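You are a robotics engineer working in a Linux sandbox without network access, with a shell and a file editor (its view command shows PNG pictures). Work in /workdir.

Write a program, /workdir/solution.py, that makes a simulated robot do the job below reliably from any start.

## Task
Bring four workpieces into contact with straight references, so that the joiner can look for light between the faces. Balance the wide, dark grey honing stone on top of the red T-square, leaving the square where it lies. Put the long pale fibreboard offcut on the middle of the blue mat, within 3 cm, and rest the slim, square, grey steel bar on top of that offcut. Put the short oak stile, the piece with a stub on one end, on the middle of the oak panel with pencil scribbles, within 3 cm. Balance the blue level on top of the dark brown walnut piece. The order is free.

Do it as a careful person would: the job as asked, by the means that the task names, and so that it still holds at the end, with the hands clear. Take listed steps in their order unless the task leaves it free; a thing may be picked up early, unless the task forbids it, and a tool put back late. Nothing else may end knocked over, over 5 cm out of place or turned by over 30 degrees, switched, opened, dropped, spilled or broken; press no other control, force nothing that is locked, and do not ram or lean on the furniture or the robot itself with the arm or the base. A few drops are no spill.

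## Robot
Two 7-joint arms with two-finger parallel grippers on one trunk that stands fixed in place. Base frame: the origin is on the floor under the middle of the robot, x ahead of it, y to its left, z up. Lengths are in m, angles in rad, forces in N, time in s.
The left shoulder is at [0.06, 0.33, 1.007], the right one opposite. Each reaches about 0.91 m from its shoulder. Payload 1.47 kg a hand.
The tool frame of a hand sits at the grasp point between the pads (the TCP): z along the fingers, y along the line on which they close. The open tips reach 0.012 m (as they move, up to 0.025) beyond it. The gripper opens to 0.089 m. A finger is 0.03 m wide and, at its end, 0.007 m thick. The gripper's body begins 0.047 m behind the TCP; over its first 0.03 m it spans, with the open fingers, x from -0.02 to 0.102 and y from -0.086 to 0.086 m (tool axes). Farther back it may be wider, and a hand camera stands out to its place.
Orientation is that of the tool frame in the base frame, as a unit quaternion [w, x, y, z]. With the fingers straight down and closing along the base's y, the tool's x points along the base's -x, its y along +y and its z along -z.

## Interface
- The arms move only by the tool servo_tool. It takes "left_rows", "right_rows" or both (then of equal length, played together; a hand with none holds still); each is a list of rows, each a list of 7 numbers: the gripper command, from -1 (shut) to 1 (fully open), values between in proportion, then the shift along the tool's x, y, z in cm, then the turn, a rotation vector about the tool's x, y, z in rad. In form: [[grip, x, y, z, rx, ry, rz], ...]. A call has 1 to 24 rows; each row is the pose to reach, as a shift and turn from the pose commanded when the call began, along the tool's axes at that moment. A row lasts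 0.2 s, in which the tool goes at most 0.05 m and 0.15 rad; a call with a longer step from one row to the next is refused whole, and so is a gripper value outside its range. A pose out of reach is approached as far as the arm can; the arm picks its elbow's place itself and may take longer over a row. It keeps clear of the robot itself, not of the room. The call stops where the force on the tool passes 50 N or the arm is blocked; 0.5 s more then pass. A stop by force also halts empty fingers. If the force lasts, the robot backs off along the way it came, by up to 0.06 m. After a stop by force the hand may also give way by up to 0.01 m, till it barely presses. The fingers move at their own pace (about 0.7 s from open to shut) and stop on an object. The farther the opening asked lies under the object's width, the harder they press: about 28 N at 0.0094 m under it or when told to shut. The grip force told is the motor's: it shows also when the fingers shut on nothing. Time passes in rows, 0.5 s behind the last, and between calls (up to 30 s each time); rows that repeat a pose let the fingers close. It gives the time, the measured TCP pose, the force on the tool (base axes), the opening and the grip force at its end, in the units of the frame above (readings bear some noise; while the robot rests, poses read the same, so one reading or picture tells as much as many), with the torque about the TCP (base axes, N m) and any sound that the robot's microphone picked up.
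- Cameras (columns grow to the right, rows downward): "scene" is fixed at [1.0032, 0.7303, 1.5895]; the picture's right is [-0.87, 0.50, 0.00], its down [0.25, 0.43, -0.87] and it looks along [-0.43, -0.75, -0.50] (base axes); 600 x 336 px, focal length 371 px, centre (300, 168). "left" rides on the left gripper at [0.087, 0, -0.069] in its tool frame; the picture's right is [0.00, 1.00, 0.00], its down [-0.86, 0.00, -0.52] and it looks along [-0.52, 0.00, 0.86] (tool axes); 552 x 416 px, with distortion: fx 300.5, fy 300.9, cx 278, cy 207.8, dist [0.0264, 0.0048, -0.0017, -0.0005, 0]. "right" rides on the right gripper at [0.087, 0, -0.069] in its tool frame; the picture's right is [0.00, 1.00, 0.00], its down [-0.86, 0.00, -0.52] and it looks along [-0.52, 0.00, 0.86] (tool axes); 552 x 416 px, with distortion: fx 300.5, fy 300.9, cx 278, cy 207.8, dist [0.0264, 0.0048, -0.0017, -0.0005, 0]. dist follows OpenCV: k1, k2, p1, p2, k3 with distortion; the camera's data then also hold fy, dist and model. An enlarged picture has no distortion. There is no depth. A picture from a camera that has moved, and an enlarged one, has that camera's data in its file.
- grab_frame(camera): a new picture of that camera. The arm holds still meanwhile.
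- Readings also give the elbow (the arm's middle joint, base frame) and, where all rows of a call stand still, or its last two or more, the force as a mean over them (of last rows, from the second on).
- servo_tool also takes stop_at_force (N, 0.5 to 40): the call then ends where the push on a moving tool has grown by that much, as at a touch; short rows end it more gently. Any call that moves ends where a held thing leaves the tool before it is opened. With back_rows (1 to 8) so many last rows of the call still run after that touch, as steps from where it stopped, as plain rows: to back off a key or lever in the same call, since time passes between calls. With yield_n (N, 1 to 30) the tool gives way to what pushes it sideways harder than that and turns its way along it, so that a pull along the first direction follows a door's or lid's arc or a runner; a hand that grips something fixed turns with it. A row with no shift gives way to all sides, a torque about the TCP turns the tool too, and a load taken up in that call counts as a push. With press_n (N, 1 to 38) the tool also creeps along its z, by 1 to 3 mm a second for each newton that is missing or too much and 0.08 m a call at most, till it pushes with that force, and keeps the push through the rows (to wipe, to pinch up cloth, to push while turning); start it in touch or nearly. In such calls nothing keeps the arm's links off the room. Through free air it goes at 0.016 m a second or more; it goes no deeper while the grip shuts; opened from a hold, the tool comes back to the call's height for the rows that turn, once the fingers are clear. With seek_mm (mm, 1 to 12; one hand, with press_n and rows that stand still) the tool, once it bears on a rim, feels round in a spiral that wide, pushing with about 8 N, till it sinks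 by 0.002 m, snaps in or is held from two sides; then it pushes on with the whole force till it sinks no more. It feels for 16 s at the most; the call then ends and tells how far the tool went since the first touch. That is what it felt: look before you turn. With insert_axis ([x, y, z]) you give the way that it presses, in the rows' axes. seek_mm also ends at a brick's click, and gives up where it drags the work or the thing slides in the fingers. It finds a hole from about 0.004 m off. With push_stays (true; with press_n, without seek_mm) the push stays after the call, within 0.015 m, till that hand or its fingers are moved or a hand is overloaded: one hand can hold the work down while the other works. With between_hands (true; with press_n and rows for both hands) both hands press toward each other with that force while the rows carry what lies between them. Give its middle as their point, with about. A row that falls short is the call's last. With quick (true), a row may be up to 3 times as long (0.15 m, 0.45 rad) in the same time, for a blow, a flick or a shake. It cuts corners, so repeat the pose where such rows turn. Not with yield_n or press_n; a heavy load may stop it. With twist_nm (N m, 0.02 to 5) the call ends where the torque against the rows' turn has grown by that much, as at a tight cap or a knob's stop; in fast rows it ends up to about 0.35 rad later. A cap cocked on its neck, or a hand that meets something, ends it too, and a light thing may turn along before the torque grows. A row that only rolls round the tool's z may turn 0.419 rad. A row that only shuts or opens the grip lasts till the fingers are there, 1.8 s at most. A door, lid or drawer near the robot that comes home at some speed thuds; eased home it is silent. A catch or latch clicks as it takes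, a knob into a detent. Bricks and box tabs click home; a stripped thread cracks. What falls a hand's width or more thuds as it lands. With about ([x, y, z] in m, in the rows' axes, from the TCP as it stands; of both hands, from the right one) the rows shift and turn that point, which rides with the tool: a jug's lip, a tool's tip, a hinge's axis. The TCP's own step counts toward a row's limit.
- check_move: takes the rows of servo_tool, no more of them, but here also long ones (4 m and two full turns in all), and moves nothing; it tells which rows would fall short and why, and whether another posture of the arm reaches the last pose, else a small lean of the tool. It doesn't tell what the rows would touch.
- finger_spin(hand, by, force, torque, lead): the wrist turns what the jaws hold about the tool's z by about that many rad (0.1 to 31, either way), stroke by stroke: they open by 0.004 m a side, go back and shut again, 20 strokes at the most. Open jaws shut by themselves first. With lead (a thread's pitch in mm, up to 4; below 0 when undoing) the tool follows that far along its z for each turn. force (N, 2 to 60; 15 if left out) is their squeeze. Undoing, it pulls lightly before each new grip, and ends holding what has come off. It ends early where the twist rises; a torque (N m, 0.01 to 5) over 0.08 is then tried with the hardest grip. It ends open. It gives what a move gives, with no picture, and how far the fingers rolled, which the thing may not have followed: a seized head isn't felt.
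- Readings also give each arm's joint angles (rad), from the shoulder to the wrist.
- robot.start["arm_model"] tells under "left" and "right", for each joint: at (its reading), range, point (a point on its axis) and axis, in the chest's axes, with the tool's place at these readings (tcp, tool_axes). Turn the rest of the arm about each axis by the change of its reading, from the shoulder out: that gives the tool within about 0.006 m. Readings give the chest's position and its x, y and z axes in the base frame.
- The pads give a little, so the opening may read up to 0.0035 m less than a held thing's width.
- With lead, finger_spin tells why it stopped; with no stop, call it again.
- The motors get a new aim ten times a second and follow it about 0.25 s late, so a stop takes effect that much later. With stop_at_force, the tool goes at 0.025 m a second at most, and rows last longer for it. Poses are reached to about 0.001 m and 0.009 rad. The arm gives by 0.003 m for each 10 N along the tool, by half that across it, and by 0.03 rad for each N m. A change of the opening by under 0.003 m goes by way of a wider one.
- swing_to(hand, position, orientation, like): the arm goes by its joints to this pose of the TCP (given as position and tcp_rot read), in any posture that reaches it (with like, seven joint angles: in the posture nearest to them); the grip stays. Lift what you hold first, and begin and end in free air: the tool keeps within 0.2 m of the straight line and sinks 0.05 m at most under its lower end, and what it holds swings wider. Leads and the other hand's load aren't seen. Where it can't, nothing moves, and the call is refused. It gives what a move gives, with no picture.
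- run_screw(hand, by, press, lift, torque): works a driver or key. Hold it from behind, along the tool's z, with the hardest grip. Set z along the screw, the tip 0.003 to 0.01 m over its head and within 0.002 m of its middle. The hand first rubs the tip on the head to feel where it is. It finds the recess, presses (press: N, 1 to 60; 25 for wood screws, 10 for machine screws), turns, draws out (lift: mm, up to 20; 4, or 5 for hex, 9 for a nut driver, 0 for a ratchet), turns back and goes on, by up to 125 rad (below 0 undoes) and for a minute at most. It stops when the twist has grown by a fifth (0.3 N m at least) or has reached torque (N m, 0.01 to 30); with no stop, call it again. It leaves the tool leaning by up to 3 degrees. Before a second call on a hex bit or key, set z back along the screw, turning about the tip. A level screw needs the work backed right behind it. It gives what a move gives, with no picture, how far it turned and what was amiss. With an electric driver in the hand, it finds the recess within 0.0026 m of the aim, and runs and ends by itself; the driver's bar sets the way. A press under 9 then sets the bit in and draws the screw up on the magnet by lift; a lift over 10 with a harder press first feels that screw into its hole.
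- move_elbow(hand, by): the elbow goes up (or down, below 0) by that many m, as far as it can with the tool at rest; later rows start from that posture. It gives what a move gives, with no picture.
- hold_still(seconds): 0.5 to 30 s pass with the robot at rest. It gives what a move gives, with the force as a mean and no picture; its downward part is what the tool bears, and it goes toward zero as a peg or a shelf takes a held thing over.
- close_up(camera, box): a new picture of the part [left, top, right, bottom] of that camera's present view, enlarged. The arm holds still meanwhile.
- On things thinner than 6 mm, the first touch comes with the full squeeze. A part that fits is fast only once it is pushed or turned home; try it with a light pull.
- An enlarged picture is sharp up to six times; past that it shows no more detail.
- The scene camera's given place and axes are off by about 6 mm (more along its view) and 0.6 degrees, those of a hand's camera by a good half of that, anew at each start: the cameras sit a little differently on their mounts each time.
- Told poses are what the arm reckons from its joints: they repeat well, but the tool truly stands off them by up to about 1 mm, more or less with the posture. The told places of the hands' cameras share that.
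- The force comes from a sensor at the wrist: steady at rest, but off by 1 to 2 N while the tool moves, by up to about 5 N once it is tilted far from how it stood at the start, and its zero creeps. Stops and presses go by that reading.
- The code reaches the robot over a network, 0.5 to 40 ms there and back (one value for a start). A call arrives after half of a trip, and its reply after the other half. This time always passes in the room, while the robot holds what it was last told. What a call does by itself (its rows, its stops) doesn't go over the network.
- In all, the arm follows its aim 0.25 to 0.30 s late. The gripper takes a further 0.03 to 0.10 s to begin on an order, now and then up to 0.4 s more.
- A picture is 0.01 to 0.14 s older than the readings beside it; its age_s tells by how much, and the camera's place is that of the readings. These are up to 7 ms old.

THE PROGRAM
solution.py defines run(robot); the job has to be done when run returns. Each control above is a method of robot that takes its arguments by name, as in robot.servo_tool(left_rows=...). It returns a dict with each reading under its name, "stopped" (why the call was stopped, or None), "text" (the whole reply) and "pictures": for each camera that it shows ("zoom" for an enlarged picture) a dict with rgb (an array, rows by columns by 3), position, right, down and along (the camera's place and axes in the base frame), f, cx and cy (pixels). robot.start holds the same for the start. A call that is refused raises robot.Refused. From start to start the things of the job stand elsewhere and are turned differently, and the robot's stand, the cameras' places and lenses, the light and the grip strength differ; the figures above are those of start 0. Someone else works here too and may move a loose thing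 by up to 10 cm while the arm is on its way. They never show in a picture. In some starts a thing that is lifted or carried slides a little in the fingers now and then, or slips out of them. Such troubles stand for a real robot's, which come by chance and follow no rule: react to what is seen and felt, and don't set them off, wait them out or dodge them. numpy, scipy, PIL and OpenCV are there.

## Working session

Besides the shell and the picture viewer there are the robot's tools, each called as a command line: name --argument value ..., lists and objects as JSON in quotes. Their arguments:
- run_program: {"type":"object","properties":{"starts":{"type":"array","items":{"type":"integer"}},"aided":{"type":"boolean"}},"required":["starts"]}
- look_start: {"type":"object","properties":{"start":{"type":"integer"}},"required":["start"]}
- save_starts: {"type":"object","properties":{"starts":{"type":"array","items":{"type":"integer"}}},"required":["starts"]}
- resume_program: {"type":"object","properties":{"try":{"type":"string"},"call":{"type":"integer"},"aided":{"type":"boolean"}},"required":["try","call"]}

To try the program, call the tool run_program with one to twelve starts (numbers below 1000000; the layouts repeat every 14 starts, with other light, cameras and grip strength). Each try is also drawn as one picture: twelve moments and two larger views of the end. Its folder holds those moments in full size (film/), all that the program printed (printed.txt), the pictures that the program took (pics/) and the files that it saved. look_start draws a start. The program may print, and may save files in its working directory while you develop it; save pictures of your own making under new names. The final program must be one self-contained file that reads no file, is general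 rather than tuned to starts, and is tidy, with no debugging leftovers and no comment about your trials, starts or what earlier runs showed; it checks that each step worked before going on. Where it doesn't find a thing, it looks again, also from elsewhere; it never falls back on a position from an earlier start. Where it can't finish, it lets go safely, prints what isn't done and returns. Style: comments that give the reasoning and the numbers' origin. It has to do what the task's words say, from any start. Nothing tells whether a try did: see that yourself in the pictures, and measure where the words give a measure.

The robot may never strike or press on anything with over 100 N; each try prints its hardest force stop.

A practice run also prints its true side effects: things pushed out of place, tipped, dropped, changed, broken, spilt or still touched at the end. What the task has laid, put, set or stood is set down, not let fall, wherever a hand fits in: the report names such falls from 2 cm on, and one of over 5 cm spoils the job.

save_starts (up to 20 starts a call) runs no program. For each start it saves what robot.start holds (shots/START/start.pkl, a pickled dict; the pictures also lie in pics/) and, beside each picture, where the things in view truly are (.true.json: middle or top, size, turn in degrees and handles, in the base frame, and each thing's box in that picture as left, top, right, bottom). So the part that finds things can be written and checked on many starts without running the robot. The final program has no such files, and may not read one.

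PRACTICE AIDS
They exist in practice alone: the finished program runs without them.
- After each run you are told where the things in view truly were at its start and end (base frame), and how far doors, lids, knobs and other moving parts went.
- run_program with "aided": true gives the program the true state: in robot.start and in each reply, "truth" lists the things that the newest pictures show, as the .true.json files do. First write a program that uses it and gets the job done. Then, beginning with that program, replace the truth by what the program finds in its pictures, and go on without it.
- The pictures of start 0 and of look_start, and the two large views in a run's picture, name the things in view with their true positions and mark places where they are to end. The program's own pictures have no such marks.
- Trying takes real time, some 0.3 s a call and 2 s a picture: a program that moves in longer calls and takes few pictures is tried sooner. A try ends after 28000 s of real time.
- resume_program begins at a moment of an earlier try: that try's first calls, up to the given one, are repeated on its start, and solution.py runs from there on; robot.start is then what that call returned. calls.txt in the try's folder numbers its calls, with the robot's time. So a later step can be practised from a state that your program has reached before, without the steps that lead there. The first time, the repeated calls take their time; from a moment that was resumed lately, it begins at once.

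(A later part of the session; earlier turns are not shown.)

```bash
cd /workdir && ls -la . src src_aided dev runs && cat src/a_head.py src/c_arm.py
```

```text
.:
total 56
drwxr-xr-x  9 agent agent  4096 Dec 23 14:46 .
drwxr-xr-x 22 root  root   4096 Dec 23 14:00 ..
drwxr-xr-x  2 agent agent  4096 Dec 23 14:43 dev
drwxr-xr-x  2 agent agent  4096 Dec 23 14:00 pics
drwxr-xr-x 18 agent agent  4096 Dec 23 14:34 runs
drwxr-xr-x 22 agent agent  4096 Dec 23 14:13 shots
-rw-r--r--  1 agent agent 18596 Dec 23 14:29 solution.py
drwxr-xr-x  2 agent agent  4096 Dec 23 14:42 src
drwxr-xr-x  2 agent agent  4096 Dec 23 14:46 src_aided
drwxr-xr-x  3 agent agent  4096 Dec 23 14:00 start0

dev:
total 10684
drwxr-xr-x 2 agent agent    4096 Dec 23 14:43 .
drwxr-xr-x 9 agent agent    4096 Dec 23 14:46 ..
-rw-r--r-- 1 agent agent    2398 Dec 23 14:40 col.py
-rw-r--r-- 1 agent agent    1222 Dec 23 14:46 common.py
-rw-r--r-- 1 agent agent    1336 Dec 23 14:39 dist.py
-rw-r--r-- 1 agent agent    1551 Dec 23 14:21 geo.py
-rw-r--r-- 1 agent agent    1441 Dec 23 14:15 kin.py
-rw-r--r-- 1 agent agent  946448 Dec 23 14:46 m.png
-rw-r--r-- 1 agent agent 4147134 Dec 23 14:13 m0.png
-rw-r--r-- 1 agent agent 4394097 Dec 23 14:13 m1.png
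-rw-r--r-- 1 agent agent     312 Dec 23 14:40 m1.py
-rw-r--r-- 1 agent agent 1395624 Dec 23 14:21 m2.png
-rw-r--r-- 1 agent agent     634 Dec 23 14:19 mont.py
-rw-r--r-- 1 agent agent    1736 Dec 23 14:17 mot.py
-rw-r--r-- 1 agent agent    1218 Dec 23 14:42 t_far.py
-rw-r--r-- 1 agent agent    1851 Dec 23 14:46 t_near.py

runs:
total 72
drwxr-xr-x 18 agent agent 4096 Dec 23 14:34 .
drwxr-xr-x  9 agent agent 4096 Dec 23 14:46 ..
drwxr-xr-x  4 agent agent 4096 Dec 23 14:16 002_start0
drwxr-xr-x  4 agent agent 4096 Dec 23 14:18 003_start1
drwxr-xr-x  4 agent agent 4096 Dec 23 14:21 004_start1
drwxr-xr-x  4 agent agent 4096 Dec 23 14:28 005_start0
drwxr-xr-x  4 agent agent 4096 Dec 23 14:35 006_start1
drwxr-xr-x  4 agent agent 4096 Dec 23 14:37 006_start10
drwxr-xr-x  4 agent agent 4096 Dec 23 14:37 006_start11
drwxr-xr-x  4 agent agent 4096 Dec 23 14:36 006_start12
drwxr-xr-x  4 agent agent 4096 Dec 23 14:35 006_start2
drwxr-xr-x  4 agent agent 4096 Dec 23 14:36 006_start3
drwxr-xr-x  4 agent agent 4096 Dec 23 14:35 006_start4
drwxr-xr-x  4 agent agent 4096 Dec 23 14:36 006_start5
drwxr-xr-x  4 agent agent 4096 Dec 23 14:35 006_start6
drwxr-xr-x  4 agent agent 4096 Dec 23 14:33 006_start7
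drwxr-xr-x  4 agent agent 4096 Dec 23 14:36 006_start8
drwxr-xr-x  4 agent agent 4096 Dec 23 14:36 006_start9

src:
total 64
drwxr-xr-x 2 agent agent  4096 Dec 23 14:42 .
drwxr-xr-x 9 agent agent  4096 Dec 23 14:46 ..
-rw-r--r-- 1 agent agent  4307 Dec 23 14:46 a_head.py
-rw-r--r-- 1 agent agent   808 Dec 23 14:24 b_aided.py
-rw-r--r-- 1 agent agent 16072 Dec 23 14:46 b_see.py
-rw-r--r-- 1 agent agent  1049 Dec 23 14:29 b_truth.py
-rw-r--r-- 1 agent agent  9033 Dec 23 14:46 c_arm.py
-rw-r--r-- 1 agent agent  4909 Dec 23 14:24 d_plan.py
-rw-r--r-- 1 agent agent  3395 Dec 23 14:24 e_job.py

src_aided:
total 52
drwxr-xr-x 2 agent agent  4096 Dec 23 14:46 .
drwxr-xr-x 9 agent agent  4096 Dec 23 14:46 ..
-rw-r--r-- 1 agent agent  2641 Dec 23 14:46 a_head.py
-rw-r--r-- 1 agent agent   808 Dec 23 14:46 b_aided.py
-rw-r--r-- 1 agent agent 10726 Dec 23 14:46 b_see.py
-rw-r--r-- 1 agent agent  1049 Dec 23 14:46 b_truth.py
-rw-r--r-- 1 agent agent  5794 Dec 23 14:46 c_arm.py
-rw-r--r-- 1 agent agent  4909 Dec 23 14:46 d_plan.py
-rw-r--r-- 1 agent agent  3395 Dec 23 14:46 e_job.py
"""Lay a joiner's workpieces on their straight references.

The hands look over the bench from high up, and box models of the things are
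fitted to their pictures. Each piece is gripped across its width, with the hand
leaning along the piece as far as the reach calls for, carried low, and lowered
till it is felt to bear. After every step the bench is surveyed again, and
whatever does not lie as the task asks is done anew.

Lengths are in m, angles in rad, forces in N, places in the base frame.
"""
import itertools
from collections import Counter
from dataclasses import dataclass, replace
from functools import cached_property

import cv2
import numpy as np
from scipy.spatial.transform import Rotation

rad = np.radians
UP = np.array([0.0, 0.0, 1.0])

# ------------------------------------------------------------------ the things

# (piece, base). The stile goes first: the arm stretches low over the bench for
# it, which is safest while nothing is stacked yet.
JOBS = (("stile", "panel"), ("level", "walnut"), ("stone", "square"),
        ("offcut", "mat"), ("bar", "offcut"))
BASE_OF = dict(JOBS)

# Measures of the bench and of the things: length, width, height. Things are
# listed after those that they can lie on. The square's measures are its blade's.
BENCH_Z = 1.04
SIZES = {
    "mat": (0.320, 0.200, 0.004),
    "square": (0.452, 0.060, 0.006),
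    "panel": (0.260, 0.140, 0.020),
    "walnut": (0.160, 0.080, 0.024),
    "offcut": (0.200, 0.070, 0.030),
    "stone": (0.130, 0.045, 0.020),
    "level": (0.200, 0.028, 0.022),
    "bar": (0.150, 0.024, 0.022),
    "stile": (0.090, 0.040, 0.030),
}
# The square's stock and the stile's stub: opposite corners, in their own axes.
ADDED_PARTS = {
    "square": ((0.226, -0.051, 0.0), (0.277, 0.117, 0.010)),
    "stile": ((0.045, -0.005, 0.005), (0.070, 0.005, 0.025)),
}
# With the stub counted, the stile's middle is 12.5 mm from that of its body.
# Aiming between the two serves either way of measuring.
STILE_MIDDLE = 0.008


class Setback(Exception):
    """A step did not go as planned; the bench has to be looked at afresh."""


def wrap(angle, period=2 * np.pi):
    return (angle + period / 2) % period - period / 2


def direction(angle):
    return np.array([np.cos(angle), np.sin(angle), 0.0])


def box_points(low, high, step):
    """Points that fill a box, corners included, at most `step` apart."""
    ticks = [np.linspace(a, b, int(np.ceil((b - a) / step)) + 1) for a, b in zip(low, high)]
    return np.stack(np.meshgrid(*ticks), -1).reshape(-1, 3)


@dataclass(frozen=True, eq=False)
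class Thing:
    """A thing at a place. Its own x runs along its length."""
    name: str
    size: tuple
    foot: np.ndarray    # middle of the underside of its main box
    yaw: float
    slope: float = 0.0  # of its length, where one end lies on something

    @cached_property
    def axes(self):
        return Rotation.from_euler("ZY", [self.yaw, -self.slope]).as_matrix()

    @property
    def top(self):
        return self.foot + self.size[2] * UP

    @property
    def middle(self):
        return self.foot + direction(self.yaw) * (STILE_MIDDLE if self.name == "stile" else 0.0)

    def laid(self, middle, yaw):
        """The same thing, lying flat with its middle at that point."""
        turned = replace(self, yaw=yaw, slope=0.0)
        return replace(turned, foot=middle - (turned.middle - turned.foot))

    def on_its_side(self):
        length, width, height = self.size
        return replace(self, size=(length, height, width))

    def boxes(self):
        length, width, height = self.size
        main = ((-length / 2, -width / 2, 0.0), (length / 2, width / 2, height))
        return np.array([main, ADDED_PARTS[self.name]] if self.name in ADDED_PARTS else [main])

    def to_base(self, points):
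        return points @ self.axes.T + self.foot

    def to_own(self, points):
        return (points - self.foot) @ self.axes

    def points(self, step=0.012):
        return self.to_base(np.vstack([box_points(*box, step) for box in self.boxes()]))

    def distance(self, points):
        """From the thing to the nearest of the points."""
        own = self.to_own(points)
        return min(np.linalg.norm(own - np.clip(own, low, high), axis=-1).min()
                   for low, high in self.boxes())


# ------------------------------------------------------------------- the hands

FULL_OPENING = 0.0888
# From the arm model: the wrist lies 0.247 behind the TCP and 0.076 beside the
# tool's axis, and at most the two links' 0.298 + 0.351 from the shoulder.
WRIST_BACK, WRIST_ASIDE, ARM_LENGTH = 0.247, 0.076, 0.649
MIN_SLACK = 0.008   # a fully straight arm follows its aim badly
# The lookout, from the shoulder: behind the bench's edge, with the camera 0.5
# over the top, whose whole depth then shows above the fingers. The joint angles
# reach it with the arm in one upright plane, far from every joint's end.
LOOKOUT_OFFSET, LOOKOUT_LEAN = np.array([0.25, 0.0, 0.423]), rad(56)
LOOKOUT_JOINTS = [0.0, -0.939, 0.0, 1.797, 0.0, 1.306, 0.0]
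TOUCH = 5.0         # clear of the 1 to 2 N by which the force errs in motion


@dataclass(frozen=True, eq=False)
class Pose:
    """A tool pose whose fingers close along a level line. They lean from
    straight down toward the heading; the camera is on that, the upper, side."""
    point: np.ndarray
    heading: float
    lean: float

    @cached_property
    def axes(self):
        ahead = direction(self.heading)
        x = np.cos(self.lean) * ahead + np.sin(self.lean) * UP
        z = np.sin(self.lean) * ahead - np.cos(self.lean) * UP
        return np.column_stack([x, direction(self.heading - np.pi / 2), z])

    def shifted(self, by):
        return replace(self, point=self.point + by)

    def at_height(self, z):
        return self.shifted((z - self.point[2]) * UP)

    def toward(self, other, part):
        # Headings are not wrapped, so the wrist never turns through its stop.
        return Pose(self.point + part * (other.point - self.point),
                    self.heading + part * (other.heading - self.heading),
                    self.lean + part * (other.lean - self.lean))


def tip_reach(opening):
    """The tips swing on an arc, from 0.012 beyond the TCP when open to 0.025."""
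    return np.interp(opening, [0.03, 0.045, 0.07, FULL_OPENING], [0.025, 0.024, 0.019, 0.012])


def hand_solids(pose, opening):
    """The gripper as clouds of points, one for each box of its measured outline."""
    half, tip = opening / 2, tip_reach(opening)
    finger = [((-0.016, half, tip - 0.042), (0.016, half + 0.007, tip)),            # pad
              ((-0.009, half, tip - 0.052), (0.009, half + 0.016, tip - 0.009)),    # its back
              ((-0.015, 0.0, tip - 0.085), (0.015, half + 0.018, tip - 0.045)),     # links
              ((-0.007, half, tip - 0.095), (0.007, half + 0.046, tip - 0.060))]    # knuckle
    other = [((x0, -y1, z0), (x1, -y0, z1)) for (x0, y0, z0), (x1, y1, z1) in finger]
    body = [((-0.026, -0.050, -0.085), (0.026, 0.050, -0.052)),
            ((-0.038, -0.050, -0.160), (0.038, 0.050, -0.085)),
            ((-0.057, -0.017, -0.123), (-0.034, 0.017, -0.085))]    # box opposite the camera
    return [box_points(*box, 0.012) @ pose.axes.T + pose.point for box in finger + other + body]


class Hand:
    """One arm: what it can reach, and its motions."""

    def __init__(self, robot, side):
        self.robot, self.side = robot, side
        self.reading = robot.start
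        self.opening = FULL_OPENING     # as ordered with each row
        self.model = robot.start["arm_model"][side]
        self.shoulder = (np.array(robot.start["chest position"])
                         + self.model["point"][0] @ np.array(robot.start["chest axes"]))
        self.lookout = Pose(self.shoulder + LOOKOUT_OFFSET, 0.0, LOOKOUT_LEAN)

    def read(self, what):
        return np.array(self.reading[f"{self.side}_{what}"])

    @property
    def axes(self):
        return Rotation.from_quat(np.roll(self.read("tcp_rot"), -1)).as_matrix()

    @property
    def pose(self):
        x, y, z = self.axes.T
        return Pose(self.read("position"), np.arctan2(y[0], -y[1]), np.arctan2(x[2], -z[2]))

    @property
    def grip_order(self):
        return 2 * self.opening / FULL_OPENING - 1

    def holds(self, piece):
        # The pads give by up to 3.5 mm.
        return self.opening == 0 and abs(self.read("grip_width") - piece.size[1]) < 0.0045

    def bearing(self, point):
        return np.arctan2(point[1] - self.shoulder[1], point[0] - self.shoulder[0])

    def wrist(self, pose):
        """The wrist's place for that pose, turned as near to the shoulder as it goes."""
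        z = pose.axes[:, 2]
        back = pose.point - WRIST_BACK * z
        aside = self.shoulder - back
        aside -= (aside @ z) * z
        return back + WRIST_ASIDE * aside / np.linalg.norm(aside)

    def slack(self, pose):
        return ARM_LENGTH - np.linalg.norm(self.wrist(pose) - self.shoulder)

    def drawn_in(self, pose, slack=MIN_SLACK):
        """The pose, shifted toward the shoulder by as little as brings it in reach."""
        inward = -direction(self.bearing(pose.point))
        nearer = (pose.shifted(by * inward) for by in np.arange(0.0, 0.3, 0.002))
        return next((p for p in nearer if self.slack(p) >= slack), pose)

    def viewpoint(self, pose):
        """Backed off from the pose so that a 0.2 long piece there fits in the picture."""
        return self.drawn_in(pose.shifted(pose.axes @ [0.025, 0.0, -0.11]), 0.02)

    def rows(self, poses):
        point, axes = self.read("position"), self.axes
        return [np.r_[self.grip_order, 100 * (pose.point - point) @ axes,
                      Rotation.from_matrix(axes.T @ pose.axes).as_rotvec()].tolist()
                for pose in poses]

    def can_follow(self, poses):
        reply = self.robot.check_move(**{f"{self.side}_rows": self.rows(poses)})
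        return "fall short" not in reply["text"]

    def play(self, rows, **options):
        self.reading = self.robot.servo_tool(**{f"{self.side}_rows": rows}, **options)
        return self.reading["stopped"]

    def travel(self, goal, step=0.035, **options):
        """Go straight to the goal, `step` a row. Gives why it was stopped, or None."""
        start = self.pose
        turn = np.hypot(goal.heading - start.heading, goal.lean - start.lean)
        # A row may turn by 0.15; at 0.12 a call's 24 rows stay under half a turn.
        count = int(max(np.linalg.norm(goal.point - start.point) / step, turn / 0.12)) + 1
        # The goal comes twice, so that the arm has settled when it is read.
        poses = [start.toward(goal, (i + 1) / count) for i in range(count)] + [goal]
        for first in range(0, len(poses), 24):
            stopped = self.play(self.rows(poses[first:first + 24]), **options)
            if stopped:
                return stopped
        return None

    def move(self, goal, step=0.035):
        """Travel through free air, and make sure of having arrived."""
        for _ in range(2):
            stopped = self.travel(goal, step)
            if stopped:
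                raise Setback(stopped)
            if np.linalg.norm(self.pose.point - goal.point) < 0.005:
                return
        raise Setback(f"the {self.side} hand fell short")

    def feel(self, goal, step, force=TOUCH):
        """Travel slowly; True if something was met on the way."""
        return bool(self.travel(goal, step, stop_at_force=force))

    def set_opening(self, opening):
        self.opening = opening
        self.play([[self.grip_order, 0, 0, 0, 0, 0, 0]] * 2)

    def unfold(self):
        """Go from the starting pose, fingers down, to the lookout."""
        self.travel(replace(self.pose, point=self.lookout.point - 0.09 * UP))
        # Roll the camera to the far side, the way round that unwinds the last joint.
        sense = np.dot(self.model["axis"][6], self.model["tool_axes"][2])
        roll = min(self.pose.heading + 2 * np.pi * np.arange(-1, 2),
                   key=lambda by: abs(self.read("joint angles")[6] + sense * by))
        count = int(abs(roll) / 0.35) + 1   # a row may roll by 0.419
        self.play([[1, 0, 0, 0, 0, 0, float(roll * (i + 1) / count)] for i in range(count)])
        self.go_to_lookout()

    def go_to_lookout(self):
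        self.opening = FULL_OPENING
        self.travel(self.lookout)
        # The elbow wanders from move to move, and joints with it toward their
        # ends. A swing undoes that, but needs free air under the hand.
        wandered = np.abs(self.read("joint angles") - LOOKOUT_JOINTS).max() > 0.35
        if wandered and self.pose.point[2] > BENCH_Z + 0.15:
            turn = np.roll(Rotation.from_matrix(self.lookout.axes).as_quat(), 1)
            try:
                self.reading = self.robot.swing_to(
                    hand=self.side, position=self.lookout.point.tolist(),
                    orientation=turn.tolist(), like=LOOKOUT_JOINTS)
            except self.robot.Refused:
                pass    # every plan is checked from the posture that the arm has

    def withdraw(self):
        """Rise till the tips clear the tallest piece (0.04), then leave the bench."""
        self.travel(self.drawn_in(self.pose.shifted(0.05 * UP)), 0.015)
        self.go_to_lookout()
```

```bash
cd /workdir && cat src/b_see.py
```

```text
# ---------------------------------------------------------------------- seeing

# Measured colours of the top faces as (log brightness, log red/green, log
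# green/blue) less those of the bench's bare wood, which cancels a camera's gain
# and cast: middle and half range. The ranges allow for shadow and sheen.
COLOURS = {
    "bench": ((0.0, 0.0, 0.0), (0.35, 0.04, 0.06)),
    "mat": ((-0.7, -0.28, -0.36), (0.7, 0.11, 0.10)),
    "square": ((-1.1, 0.85, -0.26), (1.2, 0.65, 0.25)),
    "panel": ((-0.4, 0.095, 0.145), (0.7, 0.08, 0.09)),
    "walnut": ((-1.15, 0.25, 0.07), (0.75, 0.16, 0.16)),
    "offcut": ((-0.15, 0.01, -0.07), (0.7, 0.05, 0.04)),
    "stone": ((-0.65, -0.12, -0.21), (0.6, 0.06, 0.07)),
    "level": ((-0.9, -0.62, -0.66), (0.9, 0.28, 0.22)),
    "bar": ((-0.3, -0.16, -0.23), (0.7, 0.08, 0.08)),
    "stile": ((-0.35, 0.125, 0.175), (0.7, 0.08, 0.08)),
}
# Grain and shade change the wood's brightness some three times more than its
# hue, so hue counts that much more toward an edge. A step as small as those in
# the grain counts as half an edge.
EDGE_WEIGHTS = np.float32([1.0, 3.0, 3.0])
GRAIN_STEP = 0.12

# A grid over the plane of the bench that takes in all that the arms can reach.
CELL, GRID_CORNER, GRID_SHAPE = 0.004, np.array([0.3, -1.2]), np.array([250, 600])
GRID = np.dstack([GRID_CORNER + CELL * np.dstack(np.indices(GRID_SHAPE)),
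                  np.full(GRID_SHAPE, BENCH_Z)])


def cell_of(points):
    cells = np.clip(np.rint((points[..., :2] - GRID_CORNER) / CELL), 0, GRID_SHAPE - 1)
    return tuple(np.moveaxis(cells.astype(int), -1, 0))


def relief(things):
    """Height of the uppermost surface in each cell. The things are drawn a cell
    small, so that a neighbour that only touches one is not taken to lie on it."""
    heights = np.full(GRID_SHAPE, BENCH_Z)
    inset = np.array([CELL, CELL, 0.0])
    for thing in sorted(things, key=lambda t: t.top[2]):
        for low, high in thing.boxes():
            rows, columns = cell_of(thing.to_base(box_points(low + inset, high - inset, 1.0)))
            hull = cv2.convexHull(np.int32(np.c_[columns, rows]))
            cv2.fillConvexPoly(heights, hull, float(thing.foot[2] + high[2]))
    return heights


class View:
    """One picture, freed of distortion, with its maps of colour and edges."""

    def __init__(self, picture, camera):
        self.camera = camera
        rgb = np.asarray(picture["rgb"])
        self.size = np.array(rgb.shape[1::-1])
        self.axes = np.array([picture[axis] for axis in ("right", "down", "along")])
        self.position = picture["position"] + camera.sideways * self.axes[0]
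        self.focal = np.array([picture["f"], picture.get("fy", picture["f"])])
        self.centre = np.array([picture["cx"], picture["cy"]]) - 0.5
        if "dist" in picture:
            lens = np.vstack([np.c_[np.diag(self.focal), self.centre], [0, 0, 1]])
            maps = cv2.initUndistortRectifyMap(lens, np.array(picture["dist"]), None, lens,
                                               self.size.tolist(), cv2.CV_32FC1)
            rgb = cv2.remap(rgb, *maps, cv2.INTER_LINEAR, borderMode=cv2.BORDER_REPLICATE)
        # The 8 keeps the noise of dark pixels from swamping their hue.
        red, green, blue = np.moveaxis(np.log(np.float32(rgb) + 8), -1, 0)
        self.tones = np.dstack([(red + green + blue) / 3, red - green, green - blue]) - camera.wood
        # 1 where the bench can show: not on the rim that undoing the distortion
        # smears, nor behind the camera's own hand.
        self.clear = np.pad(np.ones(self.size[::-1] - 12, np.uint8), 6)
        self.clear = self.clear_of(hand_solids(camera.hand.pose, camera.hand.read("grip_width")))
        self.maps = {}

    def project(self, points):
        own = (points - self.position) @ self.axes.T
        return self.centre + self.focal * own[..., :2] / np.maximum(own[..., 2:], 1e-4)

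    def in_pixels(self, length, at):
        return length * self.focal[0] / np.linalg.norm(at - self.position)

    def sample(self, image, pixels):
        columns, rows = np.moveaxis(np.clip(np.rint(pixels), 0, self.size - 1).astype(int), -1, 0)
        return image[rows, columns]

    def clear_of(self, solids):
        """The clear pixels less those that these convex clouds of points hide,
        with a margin of 3 mm for the error of the camera's place."""
        clear = self.clear.copy()
        for points in solids:
            points = points[(points - self.position) @ self.axes[2] > 0.01]
            if len(points):
                hull = cv2.convexHull(np.int32(self.project(points)))
                cv2.fillConvexPoly(clear, hull, 0)
                cv2.polylines(clear, [hull], True, 0, int(self.in_pixels(0.006, points.mean(0))) + 1)
        return clear

    def likeness(self, name):
        """1 where a pixel has that thing's colour, 0.5 at the end of its range."""
        if name not in self.maps:
            middle, spread = np.float32(COLOURS[name])
            off = (cv2.GaussianBlur(self.tones, (0, 0), 1.2) - middle) / spread
            self.maps[name] = 1 / (1 + (off ** 2).sum(-1) ** 2)
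        return self.maps[name]

    def edges(self, blur):
        """Edges at about that blur (px) as complex numbers: a strength from 0 to 1,
        at twice the gradient's angle, so that light-dark and dark-light agree."""
        blur = 2 ** int(np.clip(np.rint(np.log2(blur)), 0, 3))
        if blur not in self.maps:
            smooth = cv2.GaussianBlur(self.tones * EDGE_WEIGHTS, (0, 0), blur)
            # Scaled from a gradient to the height of the step that gives it.
            down, right = np.gradient(smooth * np.sqrt(2 * np.pi * (blur ** 2 + 1)), axis=(0, 1))
            doubled = ((right + 1j * down) ** 2).sum(-1)
            step = np.sqrt(np.abs(doubled))
            self.maps[blur] = doubled / ((step + 1e-6) * (step + GRAIN_STEP))
        return self.maps[blur]


class Camera:
    """A hand's camera. It calibrates itself from one picture at the lookout."""

    def __init__(self, hand):
        self.hand = hand
        self.wood, self.sideways = np.zeros(3, np.float32), 0.0
        picture = self.picture()
        raw = View(picture, self)
        # Bare wood makes up most of the brightest part of the picture.
        tones = cv2.blur(raw.tones, (5, 5))[raw.clear > 0]
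        self.wood = np.median(tones[tones[:, 0] > np.percentile(tones[:, 0], 90) - 0.25], 0)
        self.sideways = self.mount_error(View(picture, self))
        self.first_view = View(picture, self)

    def mount_error(self, view):
        """How far right of its told place the camera sits. The open fingers clear
        the offcut by only 9 mm a side, so this matters; and being each other's
        mirror image, they show where the hand's middle plane truly is."""
        pads = self.hand.pose.point
        column, row = view.project(pads)
        band = view.tones[int(row) - 45:int(row) + 45, :, 0]
        black = np.clip(-1.1 - band, 0.0, 0.3)  # fingers have under a third of the wood's brightness
        overlap = sum(np.convolve(line, line) for line in black)    # by twice the mirror's column
        first = int(2 * column) - 60            # 30 px either way is 10 mm at the pads
        mirror = (first + overlap[first:first + 121].argmax()) / 2
        return (column - mirror) / view.focal[0] * ((pads - view.position) @ view.axes[2])

    def picture(self):
        return self.hand.robot.grab_frame(camera=self.hand.side)["pictures"][self.hand.side]

    def view(self):
        return View(self.picture(), self)

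    def close_up(self, view, point, radius):
        """An enlarged view round a point; `view` is one from where the camera stands."""
        pixels = view.project(box_points(point - [radius, radius, 0], point + [radius, radius, 0], 1.0))
        least = view.size // 6      # more than six times shows no more
        low = np.clip(pixels.min(0), 0, view.size - least)
        high = np.clip(pixels.max(0), low + least, view.size)
        reply = self.hand.robot.close_up(camera=self.hand.side, box=[int(v) for v in (*low, *high)])
        return View(reply["pictures"]["zoom"], self)


class Outline:
    """Points on a thing's top faces and, `gap` apart, on its edges, in its own axes.
    With each edge point go the edge's direction and the normals of its two faces."""

    def __init__(self, thing, gap):
        tops, edges, unit = [], [], np.eye(3)
        for low, high in thing.boxes():
            tops.append(box_points(np.r_[low[:2] + 0.004, high[2]], np.r_[high[:2] - 0.004, high[2]],
                                   thing.size[0] / 8))
            for along, one, other in ((0, 1, 2), (1, 0, 2), (2, 0, 1)):
                count = round((high - low)[along] / gap)
                for a, b, i in itertools.product((-1, 1), (-1, 1), range(count)):
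                    place = a * unit[one] + b * unit[other] + ((2 * i + 1) / count - 1) * unit[along]
                    if place[2] == 1 or high[2] > 0.012:    # a thin thing shows one edge a side
                        point = (low + high + place * (high - low)) / 2
                        edges.append([point, unit[along], a * unit[one], b * unit[other]])
        self.top = np.vstack(tops)
        self.edge, self.along, *self.normals = np.swapaxes(edges, 0, 1)


@dataclass(frozen=True, eq=False)
class Sighting:
    thing: Thing
    view: View
    score: float    # to rank by
    colour: float   # mean likeness of what shows of its top
    edge: float     # mean strength of the edges that should show
    seen: float     # share of its outline that is clear

    @property
    def credible(self):
        """Enough to confirm a thing where it is expected. Bare wood gives edges of 0.1."""
        return self.colour > 0.5 and self.edge > 0.33

    @property
    def sure(self):
        """Enough to tell it from look-alikes, which match about half of the outline."""
        return self.colour > 0.45 and self.edge > 0.58 and self.seen > 0.55


class Search:
    """Fits one thing's model to one view. A place is (x, y, yaw)."""

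    def __init__(self, view, thing, under, over):
        self.view, self.thing = view, thing
        self.heights = relief(under)
        self.clear = view.clear_of([other.points() for other in over])

    def settle(self, places):
        """Foot and slope of the thing at rest at each place. It bridges that pair
        of points, one each side of its middle, which holds the middle highest."""
        arms = self.thing.size[0] * np.array([0.05, 0.15, 0.25, 0.35, 0.47])
        out = np.c_[np.cos(places[:, 2]), np.sin(places[:, 2])][:, None] * arms[:, None]
        front = self.heights[cell_of(places[:, None, :2] + out)][:, :, None]
        rear = self.heights[cell_of(places[:, None, :2] - out)][:, None, :]
        slopes = (front - rear) / (arms[:, None] + arms)
        levels = (rear + slopes * arms).reshape(len(places), -1)
        pair = np.arange(len(places)), levels.argmax(1)
        return np.c_[places[:, :2], levels[pair]], np.arctan(slopes.reshape(len(places), -1)[pair])

    def frames(self, places):
        feet, slopes = self.settle(places)
        return feet[:, None], Rotation.from_euler("ZY", np.c_[places[:, 2], -slopes]).inv().as_matrix()

    def colours(self, outline, feet, axes):
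        """For each place and point of the top: its likeness, and whether it shows."""
        view = self.view
        pixels = view.project(outline.top @ axes + feet)
        return view.sample(view.likeness(self.thing.name), pixels), view.sample(self.clear, pixels) > 0

    def edges(self, outline, feet, axes, step):
        """For each place and edge point: the strength of an edge that runs that way,
        whether the point shows, and whether it faces the camera at all."""
        view = self.view
        points = outline.edge @ axes + feet
        pixels = view.project(points)
        run = (view.project(points + 0.001 * outline.along @ axes) - pixels) @ [1, 1j]
        found = view.sample(view.edges(view.in_pixels(step / 2, feet.mean((0, 1)))), pixels)
        facing = np.any([((view.position - points) * (normal @ axes)).sum(-1) > 0
                         for normal in outline.normals], 0)
        shows = facing & (view.sample(self.clear, pixels) > 0)
        return -(found * np.exp(-2j * np.angle(run))).real, shows, facing

    def rate(self, outline, places, step):
        """The four figures of a Sighting for each place."""
        def mean(values, among):
            return values.sum(1) / np.maximum(among.sum(1), 1)

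        frames = self.frames(places)
        colour, top_shows = self.colours(outline, *frames)
        edge, shows, facing = self.edges(outline, *frames, step)
        # What is hidden counts neither way: as a doubtful colour or a faint edge.
        score = 0.6 * ((colour - 0.5) * top_shows).mean(1) + mean((edge - 0.2) * shows, facing)
        return np.c_[score, mean(colour * top_shows, top_shows),
                     mean(edge * shows, shows), mean(shows, facing)]

    def near(self, place, step):
        """The best fit within four steps of a place, by ever finer steps."""
        def gain(values, shows, *_):
            # Only points that show both before and after a move are compared,
            # or a half-hidden thing would be drawn into the picture.
            return ((values - values[0]) * (shows & shows[0])).sum(1) / max(shows[0].sum(), 1)

        outline = Outline(self.thing, 0.006)
        moves = np.array(sorted(itertools.product(range(-2, 3), repeat=3), key=np.linalg.norm))
        while step > 0.0005:
            places = place + step * moves / [1, 1, self.thing.size[0] / 2]
            frames = self.frames(places)
            gains = 0.6 * gain(*self.colours(outline, *frames)) + gain(*self.edges(outline, *frames, step))
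            # A slight cost of moving leaves alone what the picture does not tell.
            place = places[np.argmax(gains - step * np.linalg.norm(moves, axis=1))]
            step /= 2
        (foot,), (slope,) = self.settle(place[None])
        thing = replace(self.thing, foot=foot, yaw=wrap(place[2]), slope=slope)
        return Sighting(thing, self.view, *self.rate(outline, place[None], 0.002)[0])

    def within(self, area):
        """The best distinct fits with their middle in those cells of the grid."""
        view, (length, width, height) = self.view, self.thing.size
        outline = Outline(self.thing, length / 12)
        stride = int(np.clip(width / 4 / CELL, 2, 4))
        step = stride * CELL
        # Only spots where the top's middle would have the right colour, or be covered.
        cells = tuple(stride * np.argwhere(area[::stride, ::stride]).T)
        spots = np.c_[GRID[cells][:, :2], self.heights[cells] + height]
        likely = np.uint8(cv2.blur(view.likeness(self.thing.name), (5, 5)) > 0.45) & self.clear
        likely = cv2.dilate(likely, np.ones((5, 5))) | (view.clear > self.clear)
        spots = spots[view.sample(likely, view.project(spots)) > 0, :2]
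        if not len(spots):
            return []
        period = 2 * np.pi if self.thing.name in ADDED_PARTS else np.pi
        rated = np.empty((0, 4))
        # From one yaw to the next the ends move by a step and a half.
        for yaw in np.linspace(0, period, int(period * length / (3 * step)) + 1, endpoint=False):
            places = np.c_[spots, np.full(len(spots), yaw)]
            colour, shows = self.colours(outline, *self.frames(places))
            places = places[((colour - 0.4) * shows).mean(1) > 0.02]
            if len(places):
                rated = np.r_[rated, np.c_[places, self.rate(outline, places, step)[:, 0]]]
        sightings = []
        while len(rated) and len(sightings) < 6:
            place = rated[rated[:, 3].argmax(), :3]
            sightings.append(self.near(place, step / 2))
            apart = np.c_[rated[:, :2] - place[:2], wrap(rated[:, 2] - place[2], period) * length / 2]
            rated = rated[np.linalg.norm(apart, axis=1) > 2.5 * step]
        return sorted(sightings, key=lambda s: -s.score)
```

```bash
cd /workdir && cat src/d_plan.py src/e_job.py src/b_truth.py src/b_aided.py
```

```text
LEANS = rad([0, 10, 20, 30, 40, 50])
MIN_SLACK = 0.008
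TIP_GAP = 0.003
HOVER = 0.02


@dataclass(frozen=True, eq=False)
class Grip:
    hand: Hand
    turn: float     # the piece's yaw less the hand's heading
    lean: float
    back: float     # how far the TCP is behind the piece's foot
    opening: float

    def pose_for(self, piece):
        heading = wrap(piece.yaw - self.turn)
        height = TIP_GAP + tip_reach(piece.size[1]) * np.cos(self.lean) + 0.016 * np.sin(self.lean)
        return Pose(piece.foot - self.back * direction(heading) + height * UP, heading, self.lean)


@dataclass(frozen=True, eq=False)
class Plan:
    grip: Grip
    piece: Thing
    placed: Thing
    cost: float


def strain(grip, piece, rise):
    hand, pose = grip.hand, grip.pose_for(piece)
    slack = hand.slack(pose.shifted(rise * UP))
    twist = abs(pose.heading - hand.bearing(pose.point))
    if slack < MIN_SLACK or twist > rad(140) or abs(pose.heading) > rad(165):
        return np.inf
    return 30 * max(0.0, 0.04 - slack) + 0.15 * twist ** 2 * (0.5 + grip.lean)


def hand_room(bench, grip, piece):
    pose = grip.pose_for(piece)
    own = np.vstack([box_points(*box, 0.012) for opening in (grip.opening, piece.size[1])
                     for box in hand_boxes(opening)])
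    points = own @ pose.axes.T + pose.point
    sides = [grip.hand.wrist(pose)[1], (pose.point - WRIST_BACK * pose.axes[:, 2])[1]]
    if max(sides) + 0.06 > bench.span[1] or min(sides) - 0.06 < bench.span[0]:
        return 0.0
    return min(t.distance(points) for t in bench.things.values() if t.name != piece.name)


def grips(hands, piece):
    leans, backs = LEANS, (0.0, 0.015, -0.015)
    if piece.name == "stile":
        leans, backs = np.r_[LEANS, rad([55, 60])], (0.0, 0.015, 0.03)
    for hand, turn, lean, back, spare in itertools.product(hands, (0.0, np.pi), leans, backs, (0.032, 0.016)):
        cost = lean ** 2 + abs(back) * (15 if piece.name == "stile" else 100) + (spare < 0.03)
        yield Grip(hand, turn, lean, back, min(piece.size[1] + spare, FULL_OPENING)), cost


def laid(piece, point, yaw):
    turned = replace(piece, yaw=yaw, slope=0.0)
    return replace(turned, foot=point - (turned.middle - turned.foot))


def places_on(base, piece, hand):
    centre = base.foot + base.size[2] * UP
    bearing = hand.bearing(centre)
    spots = [(centre, 0.0)]
    if base.name == "square":
        spots += [(centre + s * direction(base.yaw), 10 * abs(s)) for s in (-0.1, -0.05, 0.05, 0.1)]
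    if base.name == "panel":
        spots += [(centre - s * direction(bearing), 150 * s) for s in np.arange(0.005, 0.07, 0.005)]
    yaws = np.r_[base.yaw + rad(np.arange(0, 360, 15)), bearing, bearing + np.pi]
    askew = {"stile": 0.0, "stone": 0.4, "offcut": 0.4}.get(piece.name, 2.0)
    return [(laid(piece, spot, yaw), cost + askew * abs(np.sin(yaw - base.yaw)))
            for spot, cost in spots for yaw in yaws]


def carry_height(bench, plan):
    start, end = (plan.grip.pose_for(p) for p in (plan.piece, plan.placed))
    tops = [plan.piece.foot[2], plan.placed.foot[2]]
    way = np.linspace(plan.piece.foot, plan.placed.foot, 30)
    for thing in bench.things.values():
        if thing.name != plan.piece.name and thing.distance(way) < 0.16:
            tops.append(thing.points(1.0)[:, 2].max())
    return max(tops) + HOVER + start.point[2] - plan.piece.foot[2]


def plans(hands, piece, places):
    found = []
    for hand in hands:
        options = places(hand)
        for grip, cost in grips([hand], piece):
            cost += strain(grip, piece, 0.05)
            if np.isfinite(cost):
                for placed, extra in options:
                    swing = abs(grip.pose_for(placed).heading - grip.pose_for(piece).heading)
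                    total = cost + extra + strain(grip, placed, 0.03) + 0.2 * swing
                    if np.isfinite(total):
                        found.append(Plan(grip, piece, placed, total))
    return sorted(found, key=lambda plan: plan.cost)


def viewpoint(hand, pose):
    return hand.drawn_in(pose.shifted(pose.axes @ [0.025, 0.0, -0.11]))


def workable(bench, plan):
    grip, hand = plan.grip, plan.grip.hand
    if min(hand_room(bench, grip, plan.piece), hand_room(bench, grip, plan.placed)) < 0.002:
        return False
    start, end = grip.pose_for(plan.piece), grip.pose_for(plan.placed)
    z = carry_height(bench, plan)
    lifted, arrived = hand.drawn_in(start.at_height(z), MIN_SLACK), hand.drawn_in(end.at_height(z), MIN_SLACK)
    view = viewpoint(hand, start)
    return hand.can_follow([hand.pose.toward(view, 0.5), view, start]
                           + [lifted.toward(arrived, part) for part in np.linspace(0, 1, 5)] + [end])


def choose(bench, hands, piece, base):
    for plan in plans(hands, piece, lambda hand: places_on(base, piece, hand))[:200]:
        if workable(bench, plan):
            return plan
    return None


def pick(bench, plan):
    grip, hand, name = plan.grip, plan.grip.hand, plan.piece.name
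    hand.opening = grip.opening
    hand.move(viewpoint(hand, grip.pose_for(plan.piece)))
    bench.look([hand])
    piece = bench.things[name]
    if np.linalg.norm(piece.foot - plan.piece.foot) > 0.025:
        raise Setback(f"the {name} has been moved")
    pose = grip.pose_for(piece)
    hand.move(pose.shifted((piece.size[2] + 0.012) * UP))
    bench.look([hand])
    if np.linalg.norm(piece.foot - bench.things[name].foot) > 0.008:
        raise Setback(f"the {name} has been moved")
    if hand.feel(pose, 6, 0.005):
        raise Setback(f"the fingers met something beside the {name}")
    hand.set_opening(0.0)
    print("   closed", hand.read("grip_width"), hand.read("grasp_force"), hand.read("ft_force"), hand.pose.point - pose.point)
    if abs(hand.read("grip_width") - piece.size[1]) > 0.007:
        raise Setback(f"the fingers did not close on the {name}")
    return piece


def carry(bench, plan, base):
    grip, hand, name = plan.grip, plan.grip.hand, plan.piece.name
    z = carry_height(bench, plan)
    hand.move(hand.drawn_in(hand.pose.at_height(z), MIN_SLACK), 0.015)
    print("   lifted", hand.read("grip_width"), hand.read("ft_force"), hand.read("moment"))
    bench.look([hand])
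    end = grip.pose_for(plan.placed)
    hand.move(hand.drawn_in(end.at_height(z), MIN_SLACK), 0.025)
    bench.look([hand])
    print("   arrived", hand.read("grip_width"), hand.read("ft_force"), hand.read("moment"))
    moved = bench.things[base.name].foot - base.foot
    if np.linalg.norm(moved) > 0.004:
        end = hand.drawn_in(end.shifted(moved), MIN_SLACK)
        hand.move(hand.drawn_in(end.at_height(z), MIN_SLACK), 0.025)
    touched = hand.feel(end.shifted(0.008 * UP), 5, 0.005) or hand.feel(end.shifted(-0.008 * UP), 5, 0.0015)
    print("   down", touched, hand.pose.point - end.point, hand.read("ft_force"), hand.read("joint angles"), hand.reading["stopped"])
    hand.set_opening(grip.opening)
    hand.move(hand.drawn_in(hand.pose.shifted((plan.piece.size[2] + 0.015) * UP), MIN_SLACK), 0.015)
    hand.move(viewpoint(hand, end))
    bench.look([hand])


def run(robot):
    hands = [Hand(robot, side) for side in ("left", "right")]
    for hand in hands:
        hand.unfold()
    bench = Bench(robot)
    bench.look(hands)
    for name, base in JOBS:
        for _ in range(3):
            plan = choose(bench, hands, bench.things[name], bench.things[base])
            if plan is None:
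                print("NO PLAN", name)
                break
            g = plan.grip
            print(name, g.hand.side, "lean %.0f back %.3f open %.3f pick %.0f place %.0f cost %.2f" % (np.degrees(g.lean), g.back, g.opening, np.degrees(g.pose_for(plan.piece).heading), np.degrees(g.pose_for(plan.placed).heading), plan.cost), plan.placed.middle - bench.things[base].foot)
            try:
                pick(bench, plan)
                carry(bench, plan, bench.things[base])
                ok = True
            except Setback as setback:
                print("SETBACK", setback)
                ok = False
                g.hand.set_opening(g.opening)
                g.hand.travel(g.hand.drawn_in(g.hand.pose.shifted(0.06 * UP)))
            g.hand.opening = FULL_OPENING
            g.hand.withdraw()
            bench.look(hands)
            if ok:
                break

import pickle
np.set_printoptions(precision=4, suppress=True, linewidth=200)
TRUE = {"honing stone": "stone", "long t-square": "square", "fibreboard offcut": "offcut", "top side of the mat": "mat",
        "steel parallel block": "bar", "tenoned oak stile": "stile", "pencilled oak panel": "panel", "pocket level": "level", "walnut sample block": "walnut"}
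def true_things(truth):
    out = {}
    for t in truth:
        n = TRUE.get(t["name"])
        if not n: continue
        c = np.array(t.get("centre", t.get("top")), float); yaw = rad(t["yaw"]) + {"stone": np.pi/2, "walnut": np.pi/2, "bar": np.pi/2, "level": np.pi/2, "stile": np.pi/2, "square": np.pi}.get(n, 0)
        c[2] -= {"mat": 0.004, "square": 0.004}.get(n, SIZES[n][2] / 2)
        if n == "stile": c -= 0.0125 * direction(yaw)
        if n == "square": c += -0.0255 * direction(yaw) - 0.033 * direction(yaw + np.pi/2)
        out[n] = Thing(n, SIZES[n], c, wrap(yaw))
    return out
import builtins
def print(*a):
    with open("out.txt", "a") as f: builtins.print(*a, file=f)
class Bench:
    def __init__(self, robot):
        self.robot = robot; self.things = true_things(robot.start["truth"]); self.log = []; self.span = None
    def look(self, hands):
        rec = []
        for h in hands:
            r = self.robot.grab_frame(camera=h.side)
            self.things.update(true_things(r["truth"]))
            rec.append(dict(pic=r["pictures"][h.side], truth=r["truth"], side=h.side, point=h.read("position"), axes=h.axes, width=float(h.read("grip_width")), shut=h.opening == 0, t=h.reading["t"]))
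        self.log.append(rec); pickle.dump(self.log, open("log.pkl", "wb"))
        if self.span is None:
            ys = np.concatenate([self.things[n].points(1.0)[:, 1] for n in ("mat", "square", "walnut", "panel")])
            self.span = (ys.min() - 0.17, ys.max() + 0.17)
```

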